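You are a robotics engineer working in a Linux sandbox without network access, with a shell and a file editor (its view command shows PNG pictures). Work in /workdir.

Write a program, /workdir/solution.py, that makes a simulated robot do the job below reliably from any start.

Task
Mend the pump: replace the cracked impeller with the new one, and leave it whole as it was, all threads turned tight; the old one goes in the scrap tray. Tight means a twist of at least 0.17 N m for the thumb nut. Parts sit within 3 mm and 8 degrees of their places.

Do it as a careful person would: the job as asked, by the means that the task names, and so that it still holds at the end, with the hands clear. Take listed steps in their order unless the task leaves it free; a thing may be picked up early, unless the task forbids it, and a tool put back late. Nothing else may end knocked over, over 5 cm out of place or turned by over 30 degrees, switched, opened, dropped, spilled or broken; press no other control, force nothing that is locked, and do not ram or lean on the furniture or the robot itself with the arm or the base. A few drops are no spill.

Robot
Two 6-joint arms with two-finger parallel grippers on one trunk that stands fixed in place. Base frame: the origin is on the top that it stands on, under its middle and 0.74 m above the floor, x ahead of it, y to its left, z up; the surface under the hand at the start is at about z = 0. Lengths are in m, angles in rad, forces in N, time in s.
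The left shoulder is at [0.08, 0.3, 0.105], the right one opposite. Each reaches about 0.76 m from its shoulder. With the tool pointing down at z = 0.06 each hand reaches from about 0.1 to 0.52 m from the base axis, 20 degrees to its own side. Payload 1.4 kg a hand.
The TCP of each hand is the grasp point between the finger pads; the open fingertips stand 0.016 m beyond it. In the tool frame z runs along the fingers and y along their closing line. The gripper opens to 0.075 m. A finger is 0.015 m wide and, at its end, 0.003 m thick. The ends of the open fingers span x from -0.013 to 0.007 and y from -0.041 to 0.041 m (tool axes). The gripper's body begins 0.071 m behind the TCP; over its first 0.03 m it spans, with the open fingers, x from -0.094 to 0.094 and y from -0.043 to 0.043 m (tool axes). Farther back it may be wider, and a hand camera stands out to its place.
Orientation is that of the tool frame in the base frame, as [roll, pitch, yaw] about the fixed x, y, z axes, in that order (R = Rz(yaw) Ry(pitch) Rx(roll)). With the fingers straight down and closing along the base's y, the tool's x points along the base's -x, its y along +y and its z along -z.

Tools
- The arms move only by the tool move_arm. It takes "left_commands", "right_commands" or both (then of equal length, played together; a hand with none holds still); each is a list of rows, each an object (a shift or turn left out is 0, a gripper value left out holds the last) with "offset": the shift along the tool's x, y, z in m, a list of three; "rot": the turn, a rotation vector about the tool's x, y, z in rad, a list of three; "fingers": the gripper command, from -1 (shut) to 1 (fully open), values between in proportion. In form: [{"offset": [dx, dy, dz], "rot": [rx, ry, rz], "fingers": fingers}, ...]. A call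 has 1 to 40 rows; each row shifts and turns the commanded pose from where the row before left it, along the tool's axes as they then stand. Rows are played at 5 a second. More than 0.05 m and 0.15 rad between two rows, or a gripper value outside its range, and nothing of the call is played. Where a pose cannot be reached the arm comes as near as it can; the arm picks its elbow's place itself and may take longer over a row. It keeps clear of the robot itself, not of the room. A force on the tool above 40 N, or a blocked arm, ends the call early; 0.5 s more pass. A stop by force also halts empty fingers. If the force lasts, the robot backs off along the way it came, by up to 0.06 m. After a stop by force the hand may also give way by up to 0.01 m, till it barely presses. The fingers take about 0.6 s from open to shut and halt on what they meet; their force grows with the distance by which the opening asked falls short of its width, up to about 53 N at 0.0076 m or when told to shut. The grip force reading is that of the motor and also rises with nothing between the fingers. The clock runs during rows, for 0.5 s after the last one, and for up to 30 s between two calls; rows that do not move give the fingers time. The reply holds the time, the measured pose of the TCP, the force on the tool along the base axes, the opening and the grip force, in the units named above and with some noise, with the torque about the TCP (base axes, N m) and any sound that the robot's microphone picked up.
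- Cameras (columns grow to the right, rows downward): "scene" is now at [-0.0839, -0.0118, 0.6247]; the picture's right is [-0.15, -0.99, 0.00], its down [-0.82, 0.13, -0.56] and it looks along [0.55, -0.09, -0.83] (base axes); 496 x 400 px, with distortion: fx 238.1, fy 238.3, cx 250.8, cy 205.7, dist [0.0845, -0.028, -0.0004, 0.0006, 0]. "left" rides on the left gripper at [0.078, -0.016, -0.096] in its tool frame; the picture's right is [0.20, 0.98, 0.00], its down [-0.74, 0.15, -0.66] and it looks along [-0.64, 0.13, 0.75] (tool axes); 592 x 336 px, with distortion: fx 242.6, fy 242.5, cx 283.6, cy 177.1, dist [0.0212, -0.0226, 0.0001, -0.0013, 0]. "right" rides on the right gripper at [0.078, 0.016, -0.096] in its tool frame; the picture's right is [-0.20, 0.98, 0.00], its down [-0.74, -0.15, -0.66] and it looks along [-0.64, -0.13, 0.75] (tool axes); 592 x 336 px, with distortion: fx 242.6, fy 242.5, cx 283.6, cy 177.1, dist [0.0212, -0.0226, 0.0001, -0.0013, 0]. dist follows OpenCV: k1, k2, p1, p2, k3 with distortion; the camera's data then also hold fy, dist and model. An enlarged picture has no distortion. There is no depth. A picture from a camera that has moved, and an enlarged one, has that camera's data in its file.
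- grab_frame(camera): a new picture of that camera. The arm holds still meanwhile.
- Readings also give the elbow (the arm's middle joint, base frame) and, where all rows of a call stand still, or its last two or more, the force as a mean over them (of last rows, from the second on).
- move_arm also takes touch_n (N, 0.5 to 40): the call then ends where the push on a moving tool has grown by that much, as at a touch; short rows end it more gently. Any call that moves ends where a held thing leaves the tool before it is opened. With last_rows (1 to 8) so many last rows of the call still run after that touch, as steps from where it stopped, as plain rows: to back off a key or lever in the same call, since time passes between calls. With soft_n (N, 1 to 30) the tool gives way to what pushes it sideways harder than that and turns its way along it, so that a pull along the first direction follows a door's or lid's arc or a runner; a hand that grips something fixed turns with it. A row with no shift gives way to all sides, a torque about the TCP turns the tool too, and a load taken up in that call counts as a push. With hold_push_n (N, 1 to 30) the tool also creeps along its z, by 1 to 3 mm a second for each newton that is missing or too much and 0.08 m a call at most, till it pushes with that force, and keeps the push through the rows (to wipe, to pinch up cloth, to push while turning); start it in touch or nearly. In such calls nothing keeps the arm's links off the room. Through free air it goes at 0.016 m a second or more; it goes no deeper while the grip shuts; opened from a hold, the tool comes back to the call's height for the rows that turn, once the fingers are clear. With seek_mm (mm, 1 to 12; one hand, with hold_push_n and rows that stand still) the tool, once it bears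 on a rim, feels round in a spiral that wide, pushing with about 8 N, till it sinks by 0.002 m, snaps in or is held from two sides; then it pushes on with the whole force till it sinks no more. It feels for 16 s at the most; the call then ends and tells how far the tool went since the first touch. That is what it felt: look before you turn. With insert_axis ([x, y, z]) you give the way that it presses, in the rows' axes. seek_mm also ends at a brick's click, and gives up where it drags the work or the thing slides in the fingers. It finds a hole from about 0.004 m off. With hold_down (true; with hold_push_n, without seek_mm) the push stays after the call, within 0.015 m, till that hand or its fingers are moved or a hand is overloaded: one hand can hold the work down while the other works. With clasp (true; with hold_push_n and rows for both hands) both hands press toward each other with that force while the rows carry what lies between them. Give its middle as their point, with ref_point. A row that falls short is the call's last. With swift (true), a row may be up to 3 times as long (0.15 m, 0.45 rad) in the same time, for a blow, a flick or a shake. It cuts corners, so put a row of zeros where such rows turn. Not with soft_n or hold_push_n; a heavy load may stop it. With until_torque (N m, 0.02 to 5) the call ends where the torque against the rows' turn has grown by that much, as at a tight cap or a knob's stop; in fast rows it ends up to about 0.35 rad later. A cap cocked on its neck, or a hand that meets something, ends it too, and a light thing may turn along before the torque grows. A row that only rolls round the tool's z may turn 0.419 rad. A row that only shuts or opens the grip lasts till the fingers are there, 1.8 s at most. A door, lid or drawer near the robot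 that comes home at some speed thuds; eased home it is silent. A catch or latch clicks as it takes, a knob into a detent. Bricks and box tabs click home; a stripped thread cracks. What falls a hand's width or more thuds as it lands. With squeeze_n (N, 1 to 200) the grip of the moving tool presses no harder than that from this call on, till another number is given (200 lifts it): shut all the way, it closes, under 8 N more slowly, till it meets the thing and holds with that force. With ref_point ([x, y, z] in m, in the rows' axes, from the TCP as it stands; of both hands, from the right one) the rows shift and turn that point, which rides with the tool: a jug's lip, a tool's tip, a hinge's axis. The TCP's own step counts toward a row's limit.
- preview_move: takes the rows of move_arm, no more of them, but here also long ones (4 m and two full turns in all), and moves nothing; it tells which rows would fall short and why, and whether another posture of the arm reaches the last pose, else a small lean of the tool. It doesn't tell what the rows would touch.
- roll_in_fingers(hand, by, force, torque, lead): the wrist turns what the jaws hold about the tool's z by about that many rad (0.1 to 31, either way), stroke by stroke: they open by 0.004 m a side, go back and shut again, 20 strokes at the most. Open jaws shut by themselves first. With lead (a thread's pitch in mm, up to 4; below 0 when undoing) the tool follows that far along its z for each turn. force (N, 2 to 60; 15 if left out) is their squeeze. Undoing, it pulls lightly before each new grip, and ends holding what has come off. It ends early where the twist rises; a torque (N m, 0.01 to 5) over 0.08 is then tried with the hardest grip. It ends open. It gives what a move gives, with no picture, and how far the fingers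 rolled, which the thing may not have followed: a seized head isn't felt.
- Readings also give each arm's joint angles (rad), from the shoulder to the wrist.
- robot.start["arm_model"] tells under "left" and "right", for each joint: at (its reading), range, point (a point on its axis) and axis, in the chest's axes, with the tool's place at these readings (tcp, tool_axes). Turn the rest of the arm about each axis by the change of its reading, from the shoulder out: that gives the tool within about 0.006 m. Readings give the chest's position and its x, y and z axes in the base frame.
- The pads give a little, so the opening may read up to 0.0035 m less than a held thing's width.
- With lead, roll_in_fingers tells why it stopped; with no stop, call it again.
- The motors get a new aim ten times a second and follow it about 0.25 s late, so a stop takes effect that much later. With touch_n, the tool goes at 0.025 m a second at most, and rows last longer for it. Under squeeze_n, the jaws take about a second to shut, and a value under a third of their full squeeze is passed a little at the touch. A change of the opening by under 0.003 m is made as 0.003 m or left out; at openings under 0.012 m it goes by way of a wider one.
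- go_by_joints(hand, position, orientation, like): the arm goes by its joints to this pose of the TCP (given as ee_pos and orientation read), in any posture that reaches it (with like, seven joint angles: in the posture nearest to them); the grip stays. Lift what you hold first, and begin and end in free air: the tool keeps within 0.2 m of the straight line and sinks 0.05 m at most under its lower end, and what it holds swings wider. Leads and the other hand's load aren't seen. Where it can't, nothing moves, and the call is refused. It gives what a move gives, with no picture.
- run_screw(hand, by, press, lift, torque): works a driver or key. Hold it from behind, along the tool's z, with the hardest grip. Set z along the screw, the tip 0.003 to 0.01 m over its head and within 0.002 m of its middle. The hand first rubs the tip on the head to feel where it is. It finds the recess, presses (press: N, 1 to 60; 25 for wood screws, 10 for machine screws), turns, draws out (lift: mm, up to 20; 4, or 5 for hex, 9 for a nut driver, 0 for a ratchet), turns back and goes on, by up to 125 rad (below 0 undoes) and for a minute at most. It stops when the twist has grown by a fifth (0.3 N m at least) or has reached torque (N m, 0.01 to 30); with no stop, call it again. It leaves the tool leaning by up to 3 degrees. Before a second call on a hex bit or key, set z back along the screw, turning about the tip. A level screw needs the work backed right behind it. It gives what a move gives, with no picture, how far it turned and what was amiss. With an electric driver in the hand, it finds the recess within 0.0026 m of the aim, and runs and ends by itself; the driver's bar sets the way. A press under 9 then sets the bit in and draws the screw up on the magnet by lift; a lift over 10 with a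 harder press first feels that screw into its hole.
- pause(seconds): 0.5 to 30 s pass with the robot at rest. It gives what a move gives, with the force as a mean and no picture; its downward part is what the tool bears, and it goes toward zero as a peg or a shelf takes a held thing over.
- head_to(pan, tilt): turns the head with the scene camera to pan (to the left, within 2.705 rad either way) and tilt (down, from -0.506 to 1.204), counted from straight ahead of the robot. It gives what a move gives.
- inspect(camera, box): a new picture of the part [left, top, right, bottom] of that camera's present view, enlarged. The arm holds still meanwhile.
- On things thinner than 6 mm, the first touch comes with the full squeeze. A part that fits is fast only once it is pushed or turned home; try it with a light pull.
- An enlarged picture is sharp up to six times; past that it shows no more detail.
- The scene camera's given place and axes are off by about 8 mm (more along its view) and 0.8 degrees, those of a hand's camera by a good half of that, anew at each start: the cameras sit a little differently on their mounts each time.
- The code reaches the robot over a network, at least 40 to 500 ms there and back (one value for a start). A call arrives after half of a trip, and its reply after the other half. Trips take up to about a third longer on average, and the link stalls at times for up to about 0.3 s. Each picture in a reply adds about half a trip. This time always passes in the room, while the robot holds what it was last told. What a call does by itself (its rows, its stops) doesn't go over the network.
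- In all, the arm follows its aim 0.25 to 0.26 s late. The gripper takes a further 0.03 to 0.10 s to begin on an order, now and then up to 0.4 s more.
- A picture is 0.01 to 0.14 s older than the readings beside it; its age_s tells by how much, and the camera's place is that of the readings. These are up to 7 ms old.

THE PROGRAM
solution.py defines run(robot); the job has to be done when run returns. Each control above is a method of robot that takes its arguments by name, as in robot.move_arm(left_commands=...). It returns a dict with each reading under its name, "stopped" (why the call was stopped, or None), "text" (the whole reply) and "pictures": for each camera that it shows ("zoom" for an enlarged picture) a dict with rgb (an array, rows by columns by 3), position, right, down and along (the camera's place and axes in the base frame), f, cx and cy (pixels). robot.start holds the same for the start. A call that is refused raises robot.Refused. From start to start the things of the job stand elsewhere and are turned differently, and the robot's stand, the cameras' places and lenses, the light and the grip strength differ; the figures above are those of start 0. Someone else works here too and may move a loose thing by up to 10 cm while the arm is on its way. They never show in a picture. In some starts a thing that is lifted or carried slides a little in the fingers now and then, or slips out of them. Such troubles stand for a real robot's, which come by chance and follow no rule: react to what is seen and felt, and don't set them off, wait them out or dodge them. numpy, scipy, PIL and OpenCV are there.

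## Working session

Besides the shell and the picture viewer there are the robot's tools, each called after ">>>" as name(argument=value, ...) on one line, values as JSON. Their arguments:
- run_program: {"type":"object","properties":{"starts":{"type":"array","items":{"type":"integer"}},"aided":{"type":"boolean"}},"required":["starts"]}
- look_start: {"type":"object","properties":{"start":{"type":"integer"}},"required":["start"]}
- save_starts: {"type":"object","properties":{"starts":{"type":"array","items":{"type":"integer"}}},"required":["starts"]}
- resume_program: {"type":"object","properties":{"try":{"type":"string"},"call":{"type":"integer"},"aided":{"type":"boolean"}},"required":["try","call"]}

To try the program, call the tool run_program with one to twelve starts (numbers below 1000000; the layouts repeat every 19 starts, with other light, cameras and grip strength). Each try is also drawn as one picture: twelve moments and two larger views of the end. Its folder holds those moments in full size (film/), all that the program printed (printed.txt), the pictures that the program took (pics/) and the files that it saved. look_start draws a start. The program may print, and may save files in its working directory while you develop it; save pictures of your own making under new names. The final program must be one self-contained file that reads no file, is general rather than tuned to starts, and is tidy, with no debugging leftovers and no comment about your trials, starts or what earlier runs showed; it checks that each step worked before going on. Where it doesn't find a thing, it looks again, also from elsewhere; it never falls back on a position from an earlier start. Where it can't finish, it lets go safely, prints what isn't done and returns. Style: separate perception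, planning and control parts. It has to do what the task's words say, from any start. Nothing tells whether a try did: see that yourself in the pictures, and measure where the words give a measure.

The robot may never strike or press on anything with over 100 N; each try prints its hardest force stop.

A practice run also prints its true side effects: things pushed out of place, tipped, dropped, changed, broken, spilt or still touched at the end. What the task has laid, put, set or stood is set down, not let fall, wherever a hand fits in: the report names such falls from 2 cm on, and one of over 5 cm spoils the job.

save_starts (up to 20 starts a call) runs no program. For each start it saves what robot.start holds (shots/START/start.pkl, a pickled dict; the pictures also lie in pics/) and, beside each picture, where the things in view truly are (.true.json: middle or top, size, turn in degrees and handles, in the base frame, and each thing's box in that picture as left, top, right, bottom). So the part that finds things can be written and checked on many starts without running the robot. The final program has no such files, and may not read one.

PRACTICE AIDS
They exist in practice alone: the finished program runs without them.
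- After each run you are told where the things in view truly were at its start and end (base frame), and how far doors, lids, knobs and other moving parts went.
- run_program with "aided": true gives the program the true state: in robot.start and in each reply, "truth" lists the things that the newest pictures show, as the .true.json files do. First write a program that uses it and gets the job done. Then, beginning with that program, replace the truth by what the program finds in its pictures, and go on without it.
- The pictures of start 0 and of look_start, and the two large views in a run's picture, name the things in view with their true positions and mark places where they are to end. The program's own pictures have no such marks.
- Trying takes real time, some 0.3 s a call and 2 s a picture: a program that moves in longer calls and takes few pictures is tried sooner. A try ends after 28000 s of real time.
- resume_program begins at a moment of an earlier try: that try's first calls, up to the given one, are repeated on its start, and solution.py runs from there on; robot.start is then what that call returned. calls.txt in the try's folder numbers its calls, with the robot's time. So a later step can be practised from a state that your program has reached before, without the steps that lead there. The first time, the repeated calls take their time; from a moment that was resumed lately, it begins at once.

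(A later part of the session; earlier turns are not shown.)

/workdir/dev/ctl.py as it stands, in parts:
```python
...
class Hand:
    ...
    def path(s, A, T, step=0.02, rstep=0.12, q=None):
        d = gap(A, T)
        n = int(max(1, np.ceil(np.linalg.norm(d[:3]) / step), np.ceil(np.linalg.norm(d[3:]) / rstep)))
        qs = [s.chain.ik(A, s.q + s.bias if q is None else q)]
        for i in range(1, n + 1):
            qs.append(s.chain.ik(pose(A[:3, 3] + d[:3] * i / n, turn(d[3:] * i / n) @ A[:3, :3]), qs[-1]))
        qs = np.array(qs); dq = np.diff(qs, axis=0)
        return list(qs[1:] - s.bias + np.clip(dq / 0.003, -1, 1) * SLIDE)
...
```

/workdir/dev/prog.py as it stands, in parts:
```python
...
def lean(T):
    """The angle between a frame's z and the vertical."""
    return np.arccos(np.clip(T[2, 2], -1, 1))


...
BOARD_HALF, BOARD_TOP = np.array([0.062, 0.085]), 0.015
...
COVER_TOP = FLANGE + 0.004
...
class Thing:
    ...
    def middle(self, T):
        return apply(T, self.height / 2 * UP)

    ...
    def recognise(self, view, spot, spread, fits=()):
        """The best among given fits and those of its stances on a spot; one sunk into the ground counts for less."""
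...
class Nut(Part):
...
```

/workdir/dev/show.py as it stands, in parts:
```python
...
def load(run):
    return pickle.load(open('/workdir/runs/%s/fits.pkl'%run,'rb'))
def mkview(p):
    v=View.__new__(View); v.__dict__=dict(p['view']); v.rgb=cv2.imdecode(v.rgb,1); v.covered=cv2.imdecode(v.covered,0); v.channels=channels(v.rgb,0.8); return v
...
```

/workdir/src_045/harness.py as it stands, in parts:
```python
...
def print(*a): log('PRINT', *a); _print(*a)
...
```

```bash
cd /workdir && grep -c '^!!' runs/046_*/log.txt; grep -h '^!!' runs/046_*/log.txt | cut -c1-200 | head -20; grep -n 'DROP\|PRINT\|FOUND\|T thumb nut' runs/046_start121/log.txt | awk '/DROP 1/{f=1} f' | cut -c1-120 | head -70
```

```text
runs/046_start121/log.txt:1
runs/046_start139/log.txt:1
runs/046_start144/log.txt:1
runs/046_start148/log.txt:0
runs/046_start149/log.txt:3
runs/046_start150/log.txt:2
!! 83 move_arm stopped in row 3 (right hand): the held thing left the tool; the commanded pose is now the measured one stopped in row 3 (right hand): the held thing left the tool; the commanded pose i
!! 494 move_arm stopped in row 1 (right hand): the held thing left the tool; the commanded pose is now the measured one stopped in row 1 (right hand): the held thing left the tool; the commanded pose 
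!! 352 move_arm stopped in row 3 (left hand): the held thing left the tool; the commanded pose is now the measured one stopped in row 3 (left hand): the held thing left the tool; the commanded pose is
!! 83 go_by_joints stopped (left hand): the held thing left the tool; the commanded pose is now the measured one stopped (left hand): the held thing left the tool; the commanded pose is now the measur
!! 170 move_arm stopped in row 15 (left hand): the arm was blocked (hand on something outside); the commanded pose is now the measured one stopped in row 15 (left hand): the arm was blocked (hand on s
!! 274 move_arm stopped in row 9 (left hand): the held thing left the tool; the commanded pose is now the measured one stopped in row 9 (left hand): the held thing left the tool; the commanded pose is
!! 246 move_arm stopped in row 5 (right hand): the held thing left the tool; the commanded pose is now the measured one stopped in row 5 (right hand): the held thing left the tool; the commanded pose 
!! 310 move_arm stopped in row 8 (right hand): the held thing left the tool; the commanded pose is now the measured one stopped in row 8 (right hand): the held thing left the tool; the commanded pose 
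285:=== DROP 1 [-45.7 -98.3]
286:PRINT the thumb nut 1 was dropped; trying again
652:FOUND right 419 0.56 [328.0 -240.4 3.3] lean 60 to -8
683:PRINT the thumb nut 1 is no longer where it stood; trying again
845:FOUND right 585 0.61 [330.9 -2.0 21.4] lean 88 to 1
854:PRINT the thumb nut 1 is no longer where it stood; trying again
1213:FOUND left 912 0.63 [274.7 -99.0 76.8] lean 52 to 127
1231:PRINT the thumb nut 1 is no longer where it stood; trying again
2108:FOUND head 1754 0.57 [208.0 -152.9 3.6] lean 30 to 51
2125:PRINT the thumb nut 1 is no longer where it stood; trying again
2201:FOUND right 1833 0.68 [208.4 -139.4 -0.1] lean 29 to -38
2210:PRINT the thumb nut 1 is no longer where it stood; trying again
```

```bash
cd /workdir && awk '/DROP 1/{f=1} f' runs/046_start121/log.txt | grep 'missed\|FOUND\|SEEN\| T ' | cut -c1-90 | awk '{printf "%s | ", $0} END{print ""}' | sed 's/   missed/m/g; s/  */ /g' | cut -c1-3000; cat dev/sh2.py; ls runs/046_start121/film | head -20
```

```text
m right 102 0.42 | m head 127 0.41 | m right 164 0.51 | m right 182 0.50 | m right 210 0.45 | m right 245 0.44 | m right 270 0.44 | m left 319 0.57 | m left 340 0.43 | m right 375 0.38 | m right 392 0.43 | FOUND right 419 0.56 [328.0 -240.4 3.3] lean 60 to -8 | SEEN r True 423 0.26 [341.2 -248.3 11.0] lean 46 to -9 | SEEN r True 429 0.51 [350.9 -251.5 19.2] lean 24 to -9 | SEEN r False 435 0.20 [350.9 -251.5 19.2] lean 24 to -9 | m right 457 0.41 | m head 482 0.37 | m right 509 0.55 | m right 539 0.51 | m right 574 0.75 | FOUND right 585 0.61 [330.9 -2.0 21.4] lean 88 to 1 | SEEN r False 588 0.12 [330.9 -2.0 21.4] lean 88 to 1 | m right 618 0.32 | m head 622 0.42 | m right 668 0.40 | m left 683 0.40 | m right 705 0.54 | m right 728 0.53 | m right 748 0.47 | m left 803 0.56 | m left 818 0.46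 | m right 848 0.47 | m left 883 0.47 | FOUND left 912 0.63 [274.7 -99.0 76.8] lean 52 to 127 | SEEN r True 921 0.21 [274.7 -99.0 76.8] lean 52 to 127 | SEEN r False 927 0.05 [274.7 -99.0 76.8] lean 52 to 127 | m right 941 0.38 | m head 983 0.40 | m right 991 0.38 | m right 1039 0.46 | m right 1069 0.61 | m right 1094 0.45 | m right 1117 0.49 | m left 1162 0.50 | m left 1176 0.44 | m left 1226 0.47 | m right 1234 0.54 | m right 1260 0.39 | m right 1296 0.48 | m left 1327 0.41 | m left 1346 0.43 | m right 1361 0.52 | m head 1391 0.42 | m head 1421 0.44 | m head 1439 0.38 | m head 1466 0.39 | m head 1501 0.45 | m head 1526 0.45 | m head 1551 0.42 | m head 1571 0.38 | m head 1606 0.48 | m head 1626 0.42 | m head 1656 0.44 | m head 1684 0.54 | m head 1699 0.54 | m head 1734 0.40 | FOUND head 1754 0.57 [208.0 -152.9 3.6] lean 30 to 51 | SEEN r True 1755 0.49 [216.7 -142.0 9.8] lean 24 to -128 | SEEN r False 1761 0.28 [216.7 -142.0 9.8] lean 24 to -128 | m right 1783 0.43 | m head 1808 0.60 | FOUND right 1833 0.68 [208.4 -139.4 -0.1] lean 29 to -38 | SEEN r False 1834 0.23 [208.4 -139.4 -0.1] lean 29 to -38 | m right 1856 0.41 | m head 1881 0.60 | m right 1911 0.70 | m right 1941 0.39 | m right 1978 0.47 | m right 2004 0.41 | m right 2024 0.42 | m left 2069 0.57 | m left 2091 0.51 | m right 2124 0.71 | m right 2134 0.36 | m right 2163 0.52 | m right 2188 0.42 | m right 2214 0.52 | m right 2251 0.38 | m left 2273 0.39 | m head 2291 0.61 | m head 2322 0.40 | m head 2346 0.61 | m head 2393 0.45 | m head 2399 0.42 | m head 2433 0.44 | m head 2449 0.40 | m head 2498 0.35 | m head 2513 0.41 | m head 2533 0.41 | m head 2558 0.39 | m head 2591 0.54 | m head 2611 0.60 | m head 2638 0.37 | m head 2661 0.61 | m head 2698 0.47 | m head 2714 0.37 | m head 2754 0.35 | m head 2783 0.38 | m head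 2804 0.36 | 
import sys
sys.path.insert(0,'/workdir/dev')
from show import *
ims=[]
for a in sys.argv[1:]:
    run,ks=a.split(':'); P=load(run)
    for k in map(int,ks.split(',')):
        p=P[k]; v=mkview(p); sh=mkshape(p)
        ims.append(draw(v,sh,p['fit'],'%s %d %s %.2f'%(run,k,p['tag'][:16],p['support']),S=1.2))
sheet(ims,'/tmp/a.png',2)
00_0s.png
01_44s.png
02_125s.png
03_197s.png
04_319s.png
05_607s.png
06_751s.png
07_1029s.png
08_1244s.png
09_1488s.png
10_1870s.png
11_1973s.png
```

View /workdir/runs/046_start121/film.png

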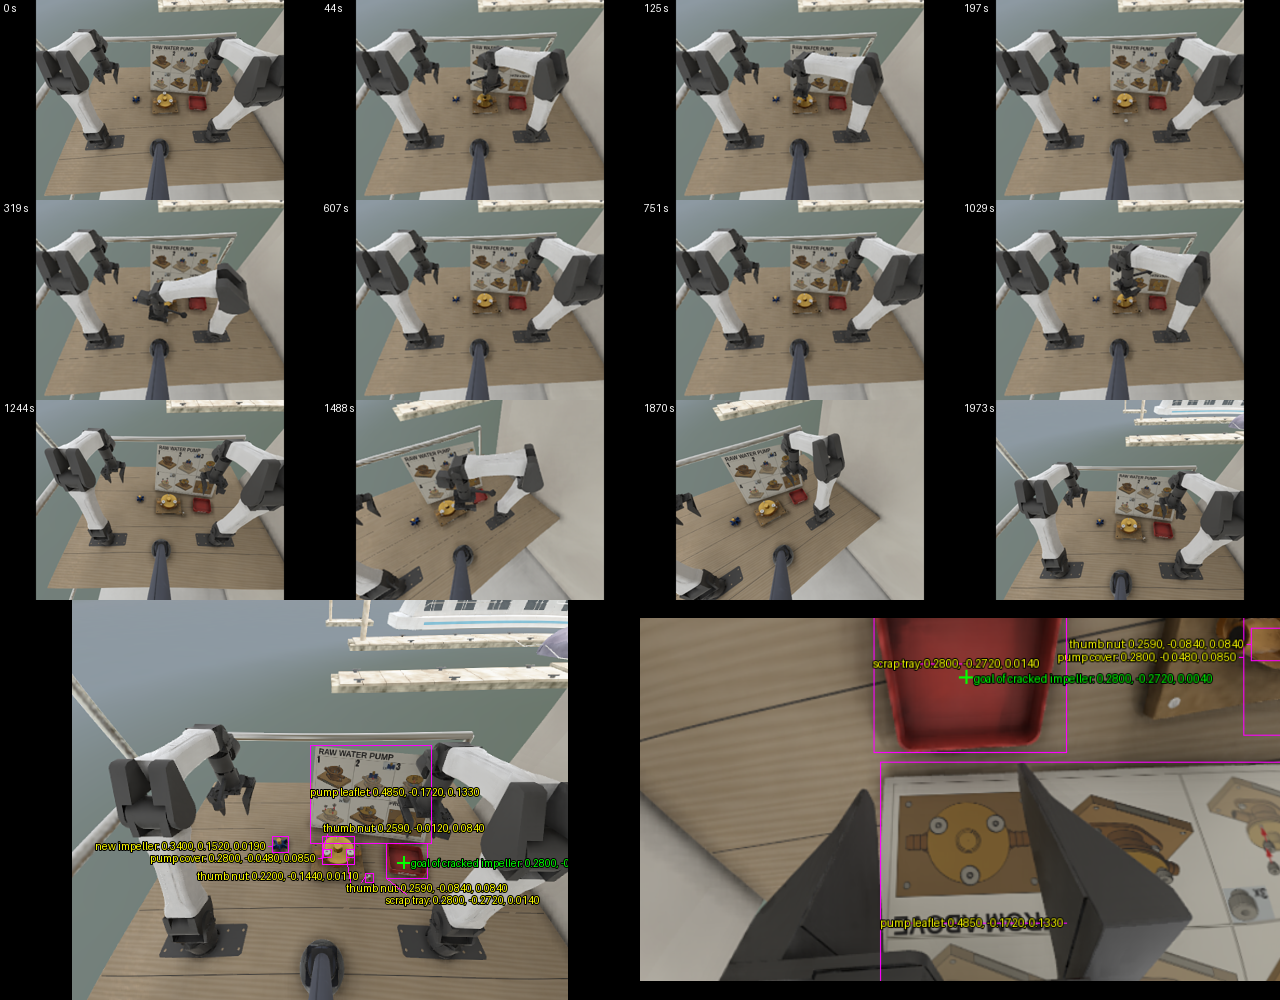

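```bash
cd /workdir && python dev/sh2.py 046_start121:1755,1833,1911,2124,2291,1808; grep ' T thumb nut' runs/046_start121/log.txt | tail -4; grep -n 'fit \(1755\|1833\|1911\|2124\|2291\|1808\|574\) ' runs/046_start121/log.txt | cut -c1-150
```

```text
      T thumb nut (0.163, -0.049, 0.021) -178.0 0
      T thumb nut (0.163, -0.05, 0.021) -178.0 0
      T thumb nut (0.232, -0.149, 0.025) 179.0 34
      T thumb nut (0.22, -0.144, 0.011) -140.0 71
829:   fit 574 recognise<spot<spot 0.75 50 at [374.8 -9.3 4.0] by [-8.0 -14.0 -1.8] [-0.0 -0.0 -5.4] 0.2s
2110:   fit 1755 regard<regard<approach 0.42 80 at [219.5 -142.8 10.4] by [11.4 10.0 6.8] [1.6 -1.9 157.6] 0.4s
2173:   fit 1808 recognise<spot<spot 0.60 98 at [208.0 -152.9 3.6] by [-2.4 -6.4 0.6] [-0.7 6.8 55.2] 0.3s
2200:   fit 1833 recognise<spot<spot 0.68 95 at [208.4 -139.4 -0.1] by [-0.5 5.4 -3.1] [-0.1 5.0 -41.7] 0.3s
2290:   fit 1911 recognise<spot<spot 0.70 95 at [207.4 -139.3 0.5] by [-1.5 5.5 -2.5] [-0.0 4.3 -39.8] 0.3s
2519:   fit 2124 recognise<spot<spot 0.71 43 at [286.8 -102.1 26.8] by [14.9 3.2 0.6] [0.0 -1.0 151.0] 0.2s
2701:   fit 2291 recognise<spot<spot 0.61 97 at [208.1 -153.0 3.6] by [-2.3 -6.7 0.6] [1.2 7.8 59.7] 0.3s
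```

View /tmp/a.png

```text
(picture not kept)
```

```bash
cd /workdir && grep -n '^class \|^def ' src/2_perception.py; sed -n '/^class Thing/,/^class Cover/p' src/2_perception.py
```

```text
15:def channels(rgb, blur):
20:class View:
73:def edges(points, along, out, sign, shows, weight):
80:def rim(radius, z, count, sign=EITHER, shows=ALWAYS, weight=1.0, centre=(0, 0)):
85:def line(start, end, out, count, sign=EITHER, shows=ALWAYS, weight=1.0):
90:class Shape:
155:class Polished(Shape):
171:def nearest_edges(view, pixels, normals, signs, reach):
191:def squashing(axis, ratio):
195:class Fit:
202:def refine(view, shape, start, prior, spread, reach, squash):
236:def slope_image(view, stride):
244:def likeness(shown, normals, slopes):
252:def coarse_poses(view, shape, prior, span, depths, yaws):
271:def locate(view, shape, guess, span=0.005, depth=0.0, yaws=(0.0,), spread=(0.01,) * 3 + (0.1,) * 3, squash=None):
285:def best_turn(view, marks, T, period):
295:def grid(area, step):
301:def shown_at(view, points):
307:def highest_peaks(spots, strength, least, count):
312:def blobs(view, colour, spots, height, count):
323:def knots(view, spots, radius, count):
335:def sweep_grid(view, shape, spots, yaws, count):
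373:def board_shape():
384:def pump_solids():
391:def flange_shape():
396:def wall(radius, bottom, top, count, sign, centre=(0, 0)):
402:def stud_shape(foot):
409:def cover_shape():
416:def holes_shape():
420:def nut_shape(sign):
425:def tumbled_nut_shape():
433:def stem_shape():
438:def six_vanes(vane):
442:def seated_shape():
449:def impeller_shape(sign):
461:def tumbled_impeller_shape(sign):
466:def tray_shape():
473:def leaflet_shape():
479:def finger_shape(opening, eye):
494:def finger_flank(z):
499:def finger_solids(opening):
516:class Thing:
593:class Tray(Thing):
601:class Part(Thing):
624:class Nut(Part):
632:class Cover(Part):
646:class Impeller(Part):
665:class OldImpeller(Impeller):
669:class NewImpeller(Impeller):
class Thing:
    """Something loose. Its bulk is given as tiers of (radius, bottom, top); period is the turn after
    which it looks the same, and marks are small features that alone tell that turn. Once it is upset
    it may lie at any of the leans in stances, and is pictured with surround about it. A search takes a fit
    for it from the support convincing on."""
    colour = period = marks = None
    stances, surround, convincing = (0.0,), 0.0, 0.5

    def __init__(self, name):
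        self.name, self.pose, self.upset, self.decoys = name, None, False, []
        self.radius, self.height = max(tier[0] for tier in self.tiers), self.tiers[-1][2]

    def solids(self, T, margin=0.0):
        return [apply(T, drum(radius + margin, bottom - margin / 2, top + margin / 2))
                for radius, bottom, top in self.tiers]

    def bounds(self, T, margin=0.0):
        return np.vstack(self.solids(T, margin))

    def middle(self, T):
        return apply(T, self.height / 2 * UP)

    def resting(self, spot, rotation):
        """The pose in which it has this rotation and touches down with its middle over a spot."""
        T = pose(spot - rotation[:, 2] * self.height / 2, rotation)
        return raised(T, spot[2] - self.bounds(T)[:, 2].min())

    def turned_like(self, T, last):
        """Of the poses that look the same as T, the one turned least from the last."""
        return T @ placed(0, 0, 0, self.period * round(gap(T, last)[5] / self.period)) if self.marks else T

    def share_shown(self, view, T):
        return shown_at(view, self.bounds(T))[1].mean()

    def turns(self):
        """The turns about its axis that a search has to try."""
        return np.arange(-self.period / 2, self.period / 2, 0.12) if self.period and not self.marks else (0.0,)

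    def candidates(self, view, area, ground):
        """Poses in an area where a picture suggests it; ground lifts points onto what they stand over."""
        spots = ground(grid(area, self.radius / 8))
        if self.colour is not None:
            return blobs(view, self.colour, spots, self.tiers[0][2] * 0.6, 3)
        found = sweep_grid(view, self.shape, spots, self.turns(), 2)
        more = knots(view, spots, self.radius, 5)
        return found + [T for T in more if all(apart(T, other) > self.radius for other in found)]

    def measure(self, view, guess, span, spread, any_turn=False, squash=None):
        """Fits it to a picture near a guess; spread is how far it may stray: level, in height and in lean."""
        level, height, tilt = spread
        if tipped(guess):
            tilt, axes = max(tilt, self.unsteady), np.kron(np.eye(2), guess[:3, :3])
            spread = axes.T @ np.diag(np.square([level, level, height, tilt, tilt, 30 if any_turn else 0.2])) @ axes
            yaws = np.arange(-np.pi, np.pi, self.turn_step) if any_turn else (0.0,)
            return locate(view, self.tumbled, guess, span, 0.79 * height * (self.radius > 0.02), yaws, spread, squash)
        spread = (level, level, height, tilt, tilt, 1e-3 if not self.period else 30 if any_turn else 0.1)
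        fit = locate(view, self.shape, guess, span, 1.3 * height, self.turns() if any_turn else (0.0,), spread, squash)
        if self.marks and fit.support > 0.3:
            guess = best_turn(view, self.marks, fit.pose, self.period)
            fit = locate(view, self.shape, guess, 0.001, spread=spread[:5] + (0.02,))
        return fit

    def recognise(self, view, spot, spread, fits=()):
        """The best among given fits and those of its stances on a spot; one sunk into the ground counts for less."""
        def merit(fit):
            sunk = spot[2] - apply(fit.pose, np.outer((0, self.height), UP))[:, 2].min()
            in_sight = fit.count > 30 and self.share_shown(view, fit.pose) > 0.5
            return in_sight * (fit.support - 50 * max(sunk - 0.002, 0))
        fits = list(fits)
        for angle in self.stances if self.upset else (0.0,):
            if not fits or max(map(merit, fits)) < 0.85:
                guess = self.resting(spot, turn([0, angle, 0]) @ turn(VANE_ANGLE * UP))
                fits.append(self.measure(view, guess, 0.02, spread, any_turn=True))
        best = max(fits, key=merit)
        return Fit(best.pose, merit(best), best.count)


class Tray(Thing):
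    shape, colour, period = tray_shape(), RED, np.pi
    tiers = [(0.06, 0, TRAY_TOP)]

    def contains(self, points):
        return np.all(np.abs(apply(inverse(self.pose), points)[..., :2]) < TRAY_HALF, axis=-1)


class Part(Thing):
    """A part of the pump. Its foot first meets the pump at the height entry, is on once it has sunk by
    bite, and is home at seat; seated is what shows of it there, and tumbled what shows when it is tipped.
    It is gripped at its waist, where it is width wide, with the tool hold_at above its foot; the tool may
    lean by most_lean before the gripper's body nears the table. Scrap may lie any way up."""
    squeeze, soft, scrap, weight, turn_play = FIRM, False, False, 0.0, 0.05
    most_lean, unsteady, turn_step = 0.66, 0.15, np.pi / 9

    def __init__(self, name, axis=np.zeros(3), fitted=True):
        super().__init__(name)
        self.axis, self.fitted, self.grip, self.failed_grasps = axis, fitted, None, []
        self.least_width = self.width * (0.3 if self.soft else 0.55)
        self.headroom = self.height - self.hold_at + 0.016  # the rise that takes the fingertips off it

    @property
    def open_width(self):
        return self.width + 0.02

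    def grasp_point(self):
        """Where the tool grips it in the pump, in which it cannot lie below its seat."""
        return apply(self.pose, (self.hold_at + max(self.seat - self.pose[2, 3], 0) * self.fitted) * UP)


class Nut(Part):
    shape, seated, tumbled = nut_shape(EITHER), nut_shape(-YELLOW), tumbled_nut_shape()
    tiers = [(0.0074, 0, 0.006), (0.0113, 0.006, 0.016)]
    stances, convincing, unsteady = (0.0, 0.91, np.pi / 2, np.pi, 0.42), 0.55, 0.05
    waist, hold_at, width, turn_play = 0.0108, 0.0245, 0.023, 0.3
    seat, entry, bite, push = COVER_TOP, STUD_TIP, 0.004, 2


class Cover(Part):
```

```bash
cd /workdir && cat dev/offline.py; sed -n 1,40p dev/show.py | cut -c1-220
```

```text
import pickle,sys,numpy as np
exec(open('/workdir/dev/prog.py').read()); exec(open('/workdir/src/harness.py').read().replace("open('log.txt', 'a')","open('/dev/null', 'a')"))
print=_print
class Dummy: start={}; Refused=Exception
def load(path): return restore(Dummy(),path)
def tool(m,p,zx,zy,roll):
    p=np.array(p); z=np.radians([zx,zy]); z=np.r_[z,-np.sqrt(1-z@z)]
    def at(r):
        U=m.tool_at(p,r); ax=np.cross(U[:3,2],z); return pose(p,turn(unit(ax)*np.arcsin(np.linalg.norm(ax)))@U[:3,:3])
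    return min(map(at,np.linspace(-3.1,3.1,621)),key=lambda V:abs(m.roll_of(V)-roll))
def joints(c,q):
    T,out=c.root,[]
    for point,R in zip(c.points,turn(c.axes*(q-c.rest)[:,None])):
        out.append(apply(T,point)); T=T@pose(point-R@point,R)
    return np.array(out)
"""python dev/show.py run out idx... : draws the fits of a run"""
import sys,pickle
sys.path.insert(0,'/workdir/dev')
from prog import *
def load(run):
    return pickle.load(open('/workdir/runs/%s/fits.pkl'%run,'rb'))
def mkview(p):
    v=View.__new__(View); v.__dict__=dict(p['view']); v.rgb=cv2.imdecode(v.rgb,1); v.covered=cv2.imdecode(v.covered,0); v.channels=channels(v.rgb,0.8); return v
OLD=np.dtype([(n,EDGE[n]) for n in EDGE.names[:-1]])
def mkshape(p):
    if 'loose' in p: e=np.frombuffer(p['edges'],EDGE).copy()
    else:
        o=np.frombuffer(p['edges'],OLD); e=np.zeros(len(o),EDGE)
        for n in OLD.names: e[n]=o[n]
    return Shape([e],p['posts'],p['solids'])
def draw(v,shape,T,label='',S=2,guess=None):
    im=cv2.resize(v.rgb,None,fx=S,fy=S,interpolation=cv2.INTER_CUBIC)
    cs,_=cv2.findContours(cv2.resize(v.covered,None,fx=S,fy=S,interpolation=cv2.INTER_NEAREST),cv2.RETR_LIST,cv2.CHAIN_APPROX_NONE)
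    cv2.drawContours(im,cs,-1,(0,128,255),1)
    if shape is not None:
        sh,px,n=shape.seen(v,inverse(v.pose)@T)
        if len(px):
            off,cl=nearest_edges(v,px,n,sh['sign'],2)
            for p,o,c in zip(px,off,cl): cv2.circle(im,tuple(np.round((p+.5)*S-.5).astype(int)),1,(0,255,0) if abs(o)<1 and c>.3 else (255,0,0),-1)
    cv2.putText(im,label,(5,20),0,.6,(255,255,255),2)
    return im
def sheet(ims,out,cols=2):
    h=max(i.shape[0] for i in ims); w=max(i.shape[1] for i in ims); rows=(len(ims)+cols-1)//cols
    M=np.zeros((rows*h,cols*w,3),np.uint8)
    for k,i in enumerate(ims): M[k//cols*h:k//cols*h+i.shape[0],k%cols*w:k%cols*w+i.shape[1]]=i
    cv2.imwrite(out,M[...,::-1])
if __name__=='__main__':
    P=load(sys.argv[1]); ims=[]; idx=list(map(int,sys.argv[3:]))
    for k in idx:
        p=P[k]; v=mkview(p); sh=mkshape(p)
        if p['k'].get('squash'): sh=sh.mapped(squashing(*p['k']['squash']))
        ims.append(draw(v,sh,p['fit'],'%d %s %.2f'%(k,p['tag'],p['support']),S=1.5 if len(idx)<=4 else 1))
    sheet(ims,sys.argv[2],2 if len(idx)<=6 else 3)
```

```bash
cd /workdir && cat > /tmp/t1.py <<'E'
import sys,time
sys.path.insert(0,'/workdir/dev')
from show import *
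P=load('046_start121'); n=Nut('n'); n.upset=True
for k in (1755,1833,1911,2291,1808,574,419,585,912,2124):
    p=P[k]; v=mkview(p); head=k in(2291,1808)
    spot=np.r_[n.middle(p['guess'])[:2],0.0]
    if k in (585,2124): spot[2]=BOARD_TOP
    if k==912: spot[2]=COVER_TOP
    out=[]
    for a in (0.42,0.91,1.1,1.25,np.pi/2,1.9,2.3):
        n.stances=(a,)
        f=n.recognise(v,spot,(0.03,0.0005,0.004) if head else (0.03,0.01,0.06))
        out.append('%.2f/%d'%(f.support,np.degrees(lean(f.pose))))
    print(k,*out)
E
python /tmp/t1.py
```

```text
1755 0.52/24 0.22/50 0.18/58 0.81/71 0.32/89 0.41/107 0.29/136
1833 0.68/28 0.39/50 0.21/65 0.84/71 0.35/89 0.50/108 0.33/130
1911 0.70/28 0.39/50 0.30/65 0.82/71 0.37/89 0.53/108 0.38/132
2291 0.61/30 0.23/53 0.38/65 0.78/71 0.30/90 0.45/109 0.26/132
1808 0.60/30 0.28/52 0.40/64 0.78/71 0.32/90 0.42/108 0.30/131
574 0.00/24 0.00/52 0.00/63 0.00/70 0.00/90 0.00/108 0.00/131
419 0.28/29 0.14/52 0.51/61 0.59/70 0.37/89 0.35/109 0.33/131
585 0.00/23 0.00/52 0.00/55 0.00/71 0.61/88 0.00/108 0.00/151
912 0.26/24 0.44/47 0.19/64 0.21/71 0.24/91 -0.23/112 0.23/131
2124 0.00/23 0.00/51 0.00/63 0.00/71 0.00/89 0.00/108 0.00/131
```

```bash
cd /workdir && sed -i 's/stances, convincing, unsteady = (0.0, 0.91, np.pi \/ 2, np.pi, 0.42), 0.55, 0.05/stances, convincing, unsteady = (0.0, 0.91, np.pi \/ 2, np.pi, 0.42, 1.25), 0.55, 0.05/' src/2_perception.py && grep -n "0.42, 1.25" src/2_perception.py && python mk.py && python dev/lint.py; rm -rf src_045; cp -r src src_047; cp solution.py dev/final_047.py; ls runs | sed 's/.*start//' | sort -n | uniq | tail -5; ls shots | sort -n | tail -3
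```

```text
627:    stances, convincing, unsteady = (0.0, 0.91, np.pi / 2, np.pi, 0.42, 1.25), 0.55, 0.05
once: ['__add__']
2125 lines; >120: 0 >130: 0 max 120
146
147
148
149
150
17
18
139
```

>>> run_program(starts=[151,152,153,154,155,156,157,158,159,160,161,162])

```text
start 151: the program ran to its end; ended at 1084 s after 570 calls; force stops 0; side effects: none; picture: runs/047_start151/film.png
truly, at the start (base frame, m): new impeller middle [0.206, 0.244, 0.019], turned -118.0 degrees; pump cover middle [0.33, 0.052, 0.085], turned -90.0 degrees; thumb nut middle [0.371, 0.052, 0.084], turned -90.0 degrees; thumb nut middle [0.309, 0.088, 0.084], turned -90.0 degrees; thumb nut middle [0.31, 0.016, 0.084], turned -90.0 degrees; scrap top [0.29, -0.127, 0.004], turned -117.0 degrees; pump leaflet middle [0.515, 0.11, 0.133], turned -88.0 degrees; scrap tray middle [0.29, -0.127, 0.014], turned -117.0 degrees
truly, at the end (base frame, m): pump cover middle [0.331, 0.053, 0.085], turned -90.0 degrees; thumb nut middle [0.371, 0.052, 0.084], turned 7.0 degrees; thumb nut middle [0.31, 0.088, 0.084], turned -5.0 degrees; thumb nut middle [0.31, 0.016, 0.084], turned 15.0 degrees; cracked impeller middle [0.289, -0.125, 0.023], turned -22.0 degrees; scrap top [0.29, -0.128, 0.004], turned -117.0 degrees; pump leaflet middle [0.515, 0.11, 0.133], turned -88.0 degrees; scrap tray middle [0.29, -0.128, 0.014], turned -117.0 degrees
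The pump is mended.

start 152: the program ran to its end; ended at 951 s after 565 calls; force stops 0; side effects: none; picture: runs/047_start152/film.png
truly, at the start (base frame, m): new impeller middle [0.19, 0.096, 0.019], turned 63.0 degrees; pump cover middle [0.33, -0.048, 0.085], turned -90.0 degrees; thumb nut middle [0.371, -0.048, 0.084], turned -90.0 degrees; thumb nut middle [0.309, -0.012, 0.084], turned -90.0 degrees; thumb nut middle [0.31, -0.084, 0.084], turned -90.0 degrees; scrap top [0.282, -0.261, 0.004], turned -67.0 degrees; scrap tray middle [0.282, -0.261, 0.014], turned -67.0 degrees; pump leaflet middle [0.601, -0.173, 0.133], turned -90.0 degrees
truly, at the end (base frame, m): pump cover middle [0.33, -0.048, 0.085], turned -90.0 degrees; thumb nut middle [0.371, -0.048, 0.084], turned 10.0 degrees; thumb nut middle [0.309, -0.012, 0.084], turned 0.0 degrees; thumb nut middle [0.309, -0.084, 0.084], turned 6.0 degrees; cracked impeller middle [0.282, -0.262, 0.023], turned -58.0 degrees; scrap top [0.282, -0.261, 0.004], turned -67.0 degrees; scrap tray middle [0.282, -0.261, 0.014], turned -67.0 degrees; pump leaflet middle [0.601, -0.173, 0.133], turned -90.0 degrees
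The pump is mended.

start 153: the program ran to its end; ended at 972 s after 543 calls; force stops 0; side effects: none; picture: runs/047_start153/film.png
truly, at the start (base frame, m): new impeller middle [0.302, 0.117, 0.019], turned -180.0 degrees; pump cover middle [0.28, -0.048, 0.085], turned -90.0 degrees; thumb nut middle [0.321, -0.048, 0.084], turned -90.0 degrees; thumb nut middle [0.259, -0.012, 0.084], turned -90.0 degrees; thumb nut middle [0.26, -0.084, 0.084], turned -90.0 degrees; scrap top [0.192, -0.225, 0.004], turned -115.0 degrees; scrap tray middle [0.192, -0.225, 0.014], turned -115.0 degrees; pump leaflet middle [0.554, -0.077, 0.133], turned -98.0 degrees
truly, at the end (base frame, m): new impeller middle [0.28, -0.048, 0.069], turned -29.0 degrees; pump cover middle [0.28, -0.049, 0.085], turned -90.0 degrees; thumb nut middle [0.321, -0.048, 0.084], turned -122.0 degrees; thumb nut middle [0.26, -0.012, 0.084], turned -3.0 degrees; thumb nut middle [0.26, -0.084, 0.084], turned 5.0 degrees; cracked impeller middle [0.191, -0.226, 0.023], turned 174.0 degrees; scrap top [0.192, -0.225, 0.004], turned -115.0 degrees; scrap tray middle [0.192, -0.225, 0.014], turned -115.0 degrees; pump leaflet middle [0.554, -0.077, 0.133], turned -98.0 degrees
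The pump is mended.

start 154: the program ran to its end; ended at 1008 s after 570 calls; force stops 0; side effects: none; picture: runs/047_start154/film.png
truly, at the start (base frame, m): new impeller middle [0.173, 0.142, 0.019], turned -7.0 degrees; pump cover middle [0.33, 0.052, 0.085], turned -90.0 degrees; thumb nut middle [0.371, 0.052, 0.084], turned -90.0 degrees; thumb nut middle [0.309, 0.088, 0.084], turned -90.0 degrees; thumb nut middle [0.31, 0.016, 0.084], turned -90.0 degrees; scrap top [0.28, -0.129, 0.004], turned -96.0 degrees; scrap tray middle [0.28, -0.129, 0.014], turned -96.0 degrees; pump leaflet middle [0.605, 0.144, 0.133], turned -91.0 degrees
truly, at the end (base frame, m): pump cover middle [0.33, 0.052, 0.085], turned -90.0 degrees; thumb nut middle [0.371, 0.052, 0.084], turned 19.0 degrees; thumb nut middle [0.31, 0.088, 0.084], turned 27.0 degrees; thumb nut middle [0.31, 0.016, 0.084], turned -2.0 degrees; cracked impeller middle [0.28, -0.13, 0.023], turned 9.0 degrees; scrap top [0.28, -0.13, 0.004], turned -96.0 degrees; scrap tray middle [0.28, -0.13, 0.014], turned -96.0 degrees; pump leaflet middle [0.605, 0.144, 0.133], turned -91.0 degrees
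The pump is mended.

start 155: the program ran to its end; ended at 989 s after 531 calls; force stops 0; side effects: none; picture: runs/047_start155/film.png
truly, at the start (base frame, m): new impeller middle [0.23, 0.26, 0.019], turned -157.0 degrees; pump cover middle [0.23, 0.052, 0.085], turned -90.0 degrees; thumb nut middle [0.271, 0.052, 0.084], turned -90.0 degrees; thumb nut middle [0.209, 0.088, 0.084], turned -90.0 degrees; thumb nut middle [0.21, 0.016, 0.084], turned -90.0 degrees; scrap top [0.251, -0.146, 0.004], turned -105.0 degrees; scrap tray middle [0.251, -0.146, 0.014], turned -105.0 degrees; pump leaflet middle [0.488, -0.061, 0.133], turned -102.0 degrees
truly, at the end (base frame, m): pump cover middle [0.23, 0.051, 0.085], turned -90.0 degrees; thumb nut middle [0.271, 0.052, 0.084], turned -1.0 degrees; thumb nut middle [0.209, 0.088, 0.084], turned 7.0 degrees; thumb nut middle [0.209, 0.016, 0.084], turned 7.0 degrees; cracked impeller middle [0.251, -0.145, 0.023], turned 136.0 degrees; scrap top [0.251, -0.146, 0.004], turned -105.0 degrees; scrap tray middle [0.251, -0.146, 0.014], turned -105.0 degrees; pump leaflet middle [0.488, -0.061, 0.133], turned -102.0 degrees
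The pump is mended.

start 156: the program ran to its end; ended at 982 s after 555 calls; force stops 0; side effects: none; picture: runs/047_start156/film.png
truly, at the start (base frame, m): new impeller middle [0.166, 0.135, 0.019], turned 4.0 degrees; pump cover middle [0.28, 0.052, 0.085], turned -90.0 degrees; thumb nut middle [0.321, 0.052, 0.084], turned -90.0 degrees; thumb nut middle [0.259, 0.088, 0.084], turned -90.0 degrees; thumb nut middle [0.26, 0.016, 0.084], turned -90.0 degrees; scrap top [0.16, -0.083, 0.004], turned -127.0 degrees; pump leaflet middle [0.494, -0.005, 0.133], turned -78.0 degrees; scrap tray middle [0.16, -0.083, 0.014], turned -127.0 degrees
truly, at the end (base frame, m): pump cover middle [0.28, 0.053, 0.085], turned -90.0 degrees; thumb nut middle [0.321, 0.052, 0.084], turned -1.0 degrees; thumb nut middle [0.26, 0.088, 0.084], turned -95.0 degrees; thumb nut middle [0.26, 0.016, 0.084], turned 6.0 degrees; cracked impeller middle [0.159, -0.084, 0.023], turned -74.0 degrees; scrap top [0.16, -0.083, 0.004], turned -127.0 degrees; pump leaflet middle [0.494, -0.005, 0.133], turned -78.0 degrees; scrap tray middle [0.16, -0.083, 0.014], turned -127.0 degrees
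the thumb nut 2 slipped out of the fingers; trying again
The pump is mended.

start 157: the program ran to its end; ended at 949 s after 575 calls; force stops 0; side effects: none; picture: runs/047_start157/film.png
truly, at the start (base frame, m): new impeller middle [0.296, 0.134, 0.019], turned 179.0 degrees; pump cover middle [0.28, -0.048, 0.085], turned -90.0 degrees; thumb nut middle [0.321, -0.048, 0.084], turned -90.0 degrees; thumb nut middle [0.259, -0.012, 0.084], turned -90.0 degrees; thumb nut middle [0.26, -0.084, 0.084], turned -90.0 degrees; scrap top [0.229, -0.256, 0.004], turned -64.0 degrees; pump leaflet middle [0.509, -0.126, 0.133], turned -78.0 degrees; scrap tray middle [0.229, -0.256, 0.014], turned -64.0 degrees
truly, at the end (base frame, m): pump cover middle [0.281, -0.048, 0.085], turned -90.0 degrees; thumb nut middle [0.321, -0.048, 0.084], turned 5.0 degrees; thumb nut middle [0.259, -0.012, 0.084], turned 0.0 degrees; thumb nut middle [0.259, -0.084, 0.084], turned -9.0 degrees; cracked impeller middle [0.227, -0.259, 0.023], turned -60.0 degrees; scrap top [0.229, -0.256, 0.004], turned -64.0 degrees; pump leaflet middle [0.509, -0.126, 0.133], turned -78.0 degrees; scrap tray middle [0.229, -0.256, 0.014], turned -64.0 degrees
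The pump is mended.

start 158: the program ran to its end; ended at 1121 s after 571 calls; force stops 0; side effects: none; picture: runs/047_start158/film.png
truly, at the start (base frame, m): new impeller middle [0.22, 0.118, 0.019], turned -64.0 degrees; pump cover middle [0.33, 0.002, 0.085], turned -90.0 degrees; thumb nut middle [0.371, 0.002, 0.084], turned -90.0 degrees; thumb nut middle [0.309, 0.038, 0.084], turned -90.0 degrees; thumb nut middle [0.31, -0.034, 0.084], turned -90.0 degrees; scrap top [0.271, -0.19, 0.004], turned -59.0 degrees; scrap tray middle [0.271, -0.19, 0.014], turned -59.0 degrees; pump leaflet middle [0.566, 0.015, 0.133], turned -99.0 degrees
truly, at the end (base frame, m): pump cover middle [0.33, 0.002, 0.085], turned -90.0 degrees; thumb nut middle [0.371, 0.002, 0.084], turned 11.0 degrees; thumb nut middle [0.309, 0.038, 0.084], turned 5.0 degrees; thumb nut middle [0.31, -0.034, 0.084], turned 5.0 degrees; cracked impeller middle [0.273, -0.189, 0.023], turned 162.0 degrees; scrap top [0.271, -0.19, 0.004], turned -59.0 degrees; scrap tray middle [0.271, -0.19, 0.014], turned -59.0 degrees; pump leaflet middle [0.566, 0.015, 0.133], turned -99.0 degrees
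The pump is mended.

start 159: the program ran to its end; ended at 930 s after 569 calls; force stops 0; side effects: none; picture: runs/047_start159/film.png
truly, at the start (base frame, m): new impeller middle [0.34, 0.152, 0.019], turned -116.0 degrees; pump cover middle [0.28, -0.048, 0.085], turned -90.0 degrees; thumb nut middle [0.321, -0.048, 0.084], turned -90.0 degrees; thumb nut middle [0.259, -0.012, 0.084], turned -90.0 degrees; thumb nut middle [0.26, -0.084, 0.084], turned -90.0 degrees; scrap top [0.28, -0.272, 0.004], turned -99.0 degrees; scrap tray middle [0.28, -0.272, 0.014], turned -99.0 degrees; pump leaflet middle [0.485, -0.172, 0.133], turned -100.0 degrees
truly, at the end (base frame, m): new impeller middle [0.28, -0.048, 0.07], turned -30.0 degrees; pump cover middle [0.28, -0.049, 0.085], turned -90.0 degrees; thumb nut middle [0.321, -0.048, 0.084], turned 26.0 degrees; thumb nut middle [0.26, -0.012, 0.084], turned 6.0 degrees; thumb nut middle [0.26, -0.084, 0.084], turned 8.0 degrees; cracked impeller middle [0.281, -0.273, 0.023], turned -132.0 degrees; scrap top [0.28, -0.272, 0.004], turned -99.0 degrees; scrap tray middle [0.28, -0.272, 0.014], turned -99.0 degrees; pump leaflet middle [0.485, -0.172, 0.133], turned -100.0 degrees
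The pump is mended.

start 160: the program ran to its end; ended at 887 s after 554 calls; force stops 0; side effects: none; picture: runs/047_start160/film.png
truly, at the start (base frame, m): new impeller middle [0.25, 0.2, 0.019], turned 31.0 degrees; pump cover middle [0.33, 0.052, 0.085], turned -90.0 degrees; thumb nut middle [0.371, 0.052, 0.084], turned -90.0 degrees; thumb nut middle [0.309, 0.088, 0.084], turned -90.0 degrees; thumb nut middle [0.31, 0.016, 0.084], turned -90.0 degrees; scrap top [0.309, -0.185, 0.004], turned -105.0 degrees; scrap tray middle [0.309, -0.185, 0.014], turned -105.0 degrees; pump leaflet middle [0.521, -0.073, 0.133], turned -96.0 degrees
truly, at the end (base frame, m): pump cover middle [0.331, 0.052, 0.085], turned -90.0 degrees; thumb nut middle [0.371, 0.052, 0.084], turned -1.0 degrees; thumb nut middle [0.309, 0.088, 0.084], turned 4.0 degrees; thumb nut middle [0.31, 0.016, 0.084], turned -7.0 degrees; cracked impeller middle [0.309, -0.187, 0.023], turned -9.0 degrees; scrap top [0.309, -0.185, 0.004], turned -105.0 degrees; scrap tray middle [0.309, -0.185, 0.014], turned -105.0 degrees; pump leaflet middle [0.521, -0.073, 0.133], turned -96.0 degrees
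The pump is mended.

start 161: the program ran to its end; ended at 933 s after 531 calls; force stops 0; side effects: none; picture: runs/047_start161/film.png
truly, at the start (base frame, m): new impeller middle [0.359, 0.207, 0.019], turned 80.0 degrees; pump cover middle [0.28, 0.052, 0.085], turned -90.0 degrees; thumb nut middle [0.321, 0.052, 0.084], turned -90.0 degrees; thumb nut middle [0.259, 0.088, 0.084], turned -90.0 degrees; thumb nut middle [0.26, 0.016, 0.084], turned -90.0 degrees; scrap top [0.144, -0.093, 0.004], turned -101.0 degrees; pump leaflet middle [0.568, 0.093, 0.133], turned -88.0 degrees; scrap tray middle [0.144, -0.093, 0.014], turned -101.0 degrees
truly, at the end (base frame, m): new impeller middle [0.28, 0.052, 0.069], turned 91.0 degrees; pump cover middle [0.28, 0.051, 0.085], turned -90.0 degrees; thumb nut middle [0.321, 0.052, 0.084], turned 7.0 degrees; thumb nut middle [0.26, 0.088, 0.084], turned 11.0 degrees; thumb nut middle [0.26, 0.016, 0.084], turned 30.0 degrees; cracked impeller middle [0.147, -0.093, 0.023], turned 165.0 degrees; scrap top [0.144, -0.093, 0.004], turned -101.0 degrees; pump leaflet middle [0.568, 0.093, 0.133], turned -88.0 degrees; scrap tray middle [0.144, -0.093, 0.014], turned -101.0 degrees
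The pump is mended.

start 162: the program ran to its end; ended at 1049 s after 576 calls; force stops 0; side effects: none; picture: runs/047_start162/film.png
truly, at the start (base frame, m): new impeller middle [0.287, 0.192, 0.019], turned 144.0 degrees; pump cover middle [0.33, 0.052, 0.085], turned -90.0 degrees; thumb nut middle [0.371, 0.052, 0.084], turned -90.0 degrees; thumb nut middle [0.309, 0.088, 0.084], turned -90.0 degrees; thumb nut middle [0.31, 0.016, 0.084], turned -90.0 degrees; scrap top [0.23, -0.159, 0.004], turned -67.0 degrees; pump leaflet middle [0.523, 0.147, 0.133], turned -94.0 degrees; scrap tray middle [0.23, -0.159, 0.014], turned -67.0 degrees
truly, at the end (base frame, m): new impeller middle [0.33, 0.052, 0.069], turned -149.0 degrees; pump cover middle [0.331, 0.053, 0.085], turned -90.0 degrees; thumb nut middle [0.371, 0.052, 0.084], turned 3.0 degrees; thumb nut middle [0.31, 0.088, 0.084], turned 2.0 degrees; thumb nut middle [0.31, 0.016, 0.084], turned -8.0 degrees; cracked impeller middle [0.232, -0.158, 0.023], turned -106.0 degrees; scrap top [0.23, -0.159, 0.004], turned -67.0 degrees; pump leaflet middle [0.523, 0.147, 0.133], turned -94.0 degrees; scrap tray middle [0.23, -0.159, 0.014], turned -67.0 degrees
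The pump is mended.
```

```bash
cd /workdir; cmp solution.py dev/final_047.py && echo same; ls runs/047_start156 runs/047_start156/film; tail -12 runs/047_start156/calls.txt | cut -c1-220; cat dev/tight.py
```

```text
same
runs/047_start156:
calls.txt
film
film.png
pics
printed.txt
solution.py

runs/047_start156/film:
00_0s.png
01_37s.png
02_82s.png
03_111s.png
04_160s.png
05_228s.png
06_320s.png
07_444s.png
08_611s.png
09_721s.png
10_844s.png
11_982s.png
544 965.6 s move_arm
545 966.8 s move_arm
546 968.0 s move_arm
547 969.3 s move_arm
548 970.5 s move_arm
549 971.7 s move_arm
550 973.0 s move_arm
551 974.0 s move_arm
552 975.3 s move_arm
553 975.4 s inspect
554 976.5 s go_by_joints
555 981.8 s move_arm
import sys,re
for run in sys.argv[1:]:
    L=open('/workdir/runs/%s/log.txt'%run).read().split('\n'); step=''; out={}
    for l in L:
        if l.startswith('==='): step=l[9:]
        if 'tighten thumb' in step:
            o=out.setdefault(step,[])
            if 'turn_tight' in l: o.append(float(re.search(r'mz (\S+)',l).group(1)))
            if 'gauge<tighten' in l: o.append('sup %s z %s'%(l.split()[3],re.search(r'at \[.* (.*?)\] by',l).group(1)))
    for k,o in out.items(): print(run[4:],k[-5:],len(o),' '.join(str(x) for x in o[-11:]))
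```

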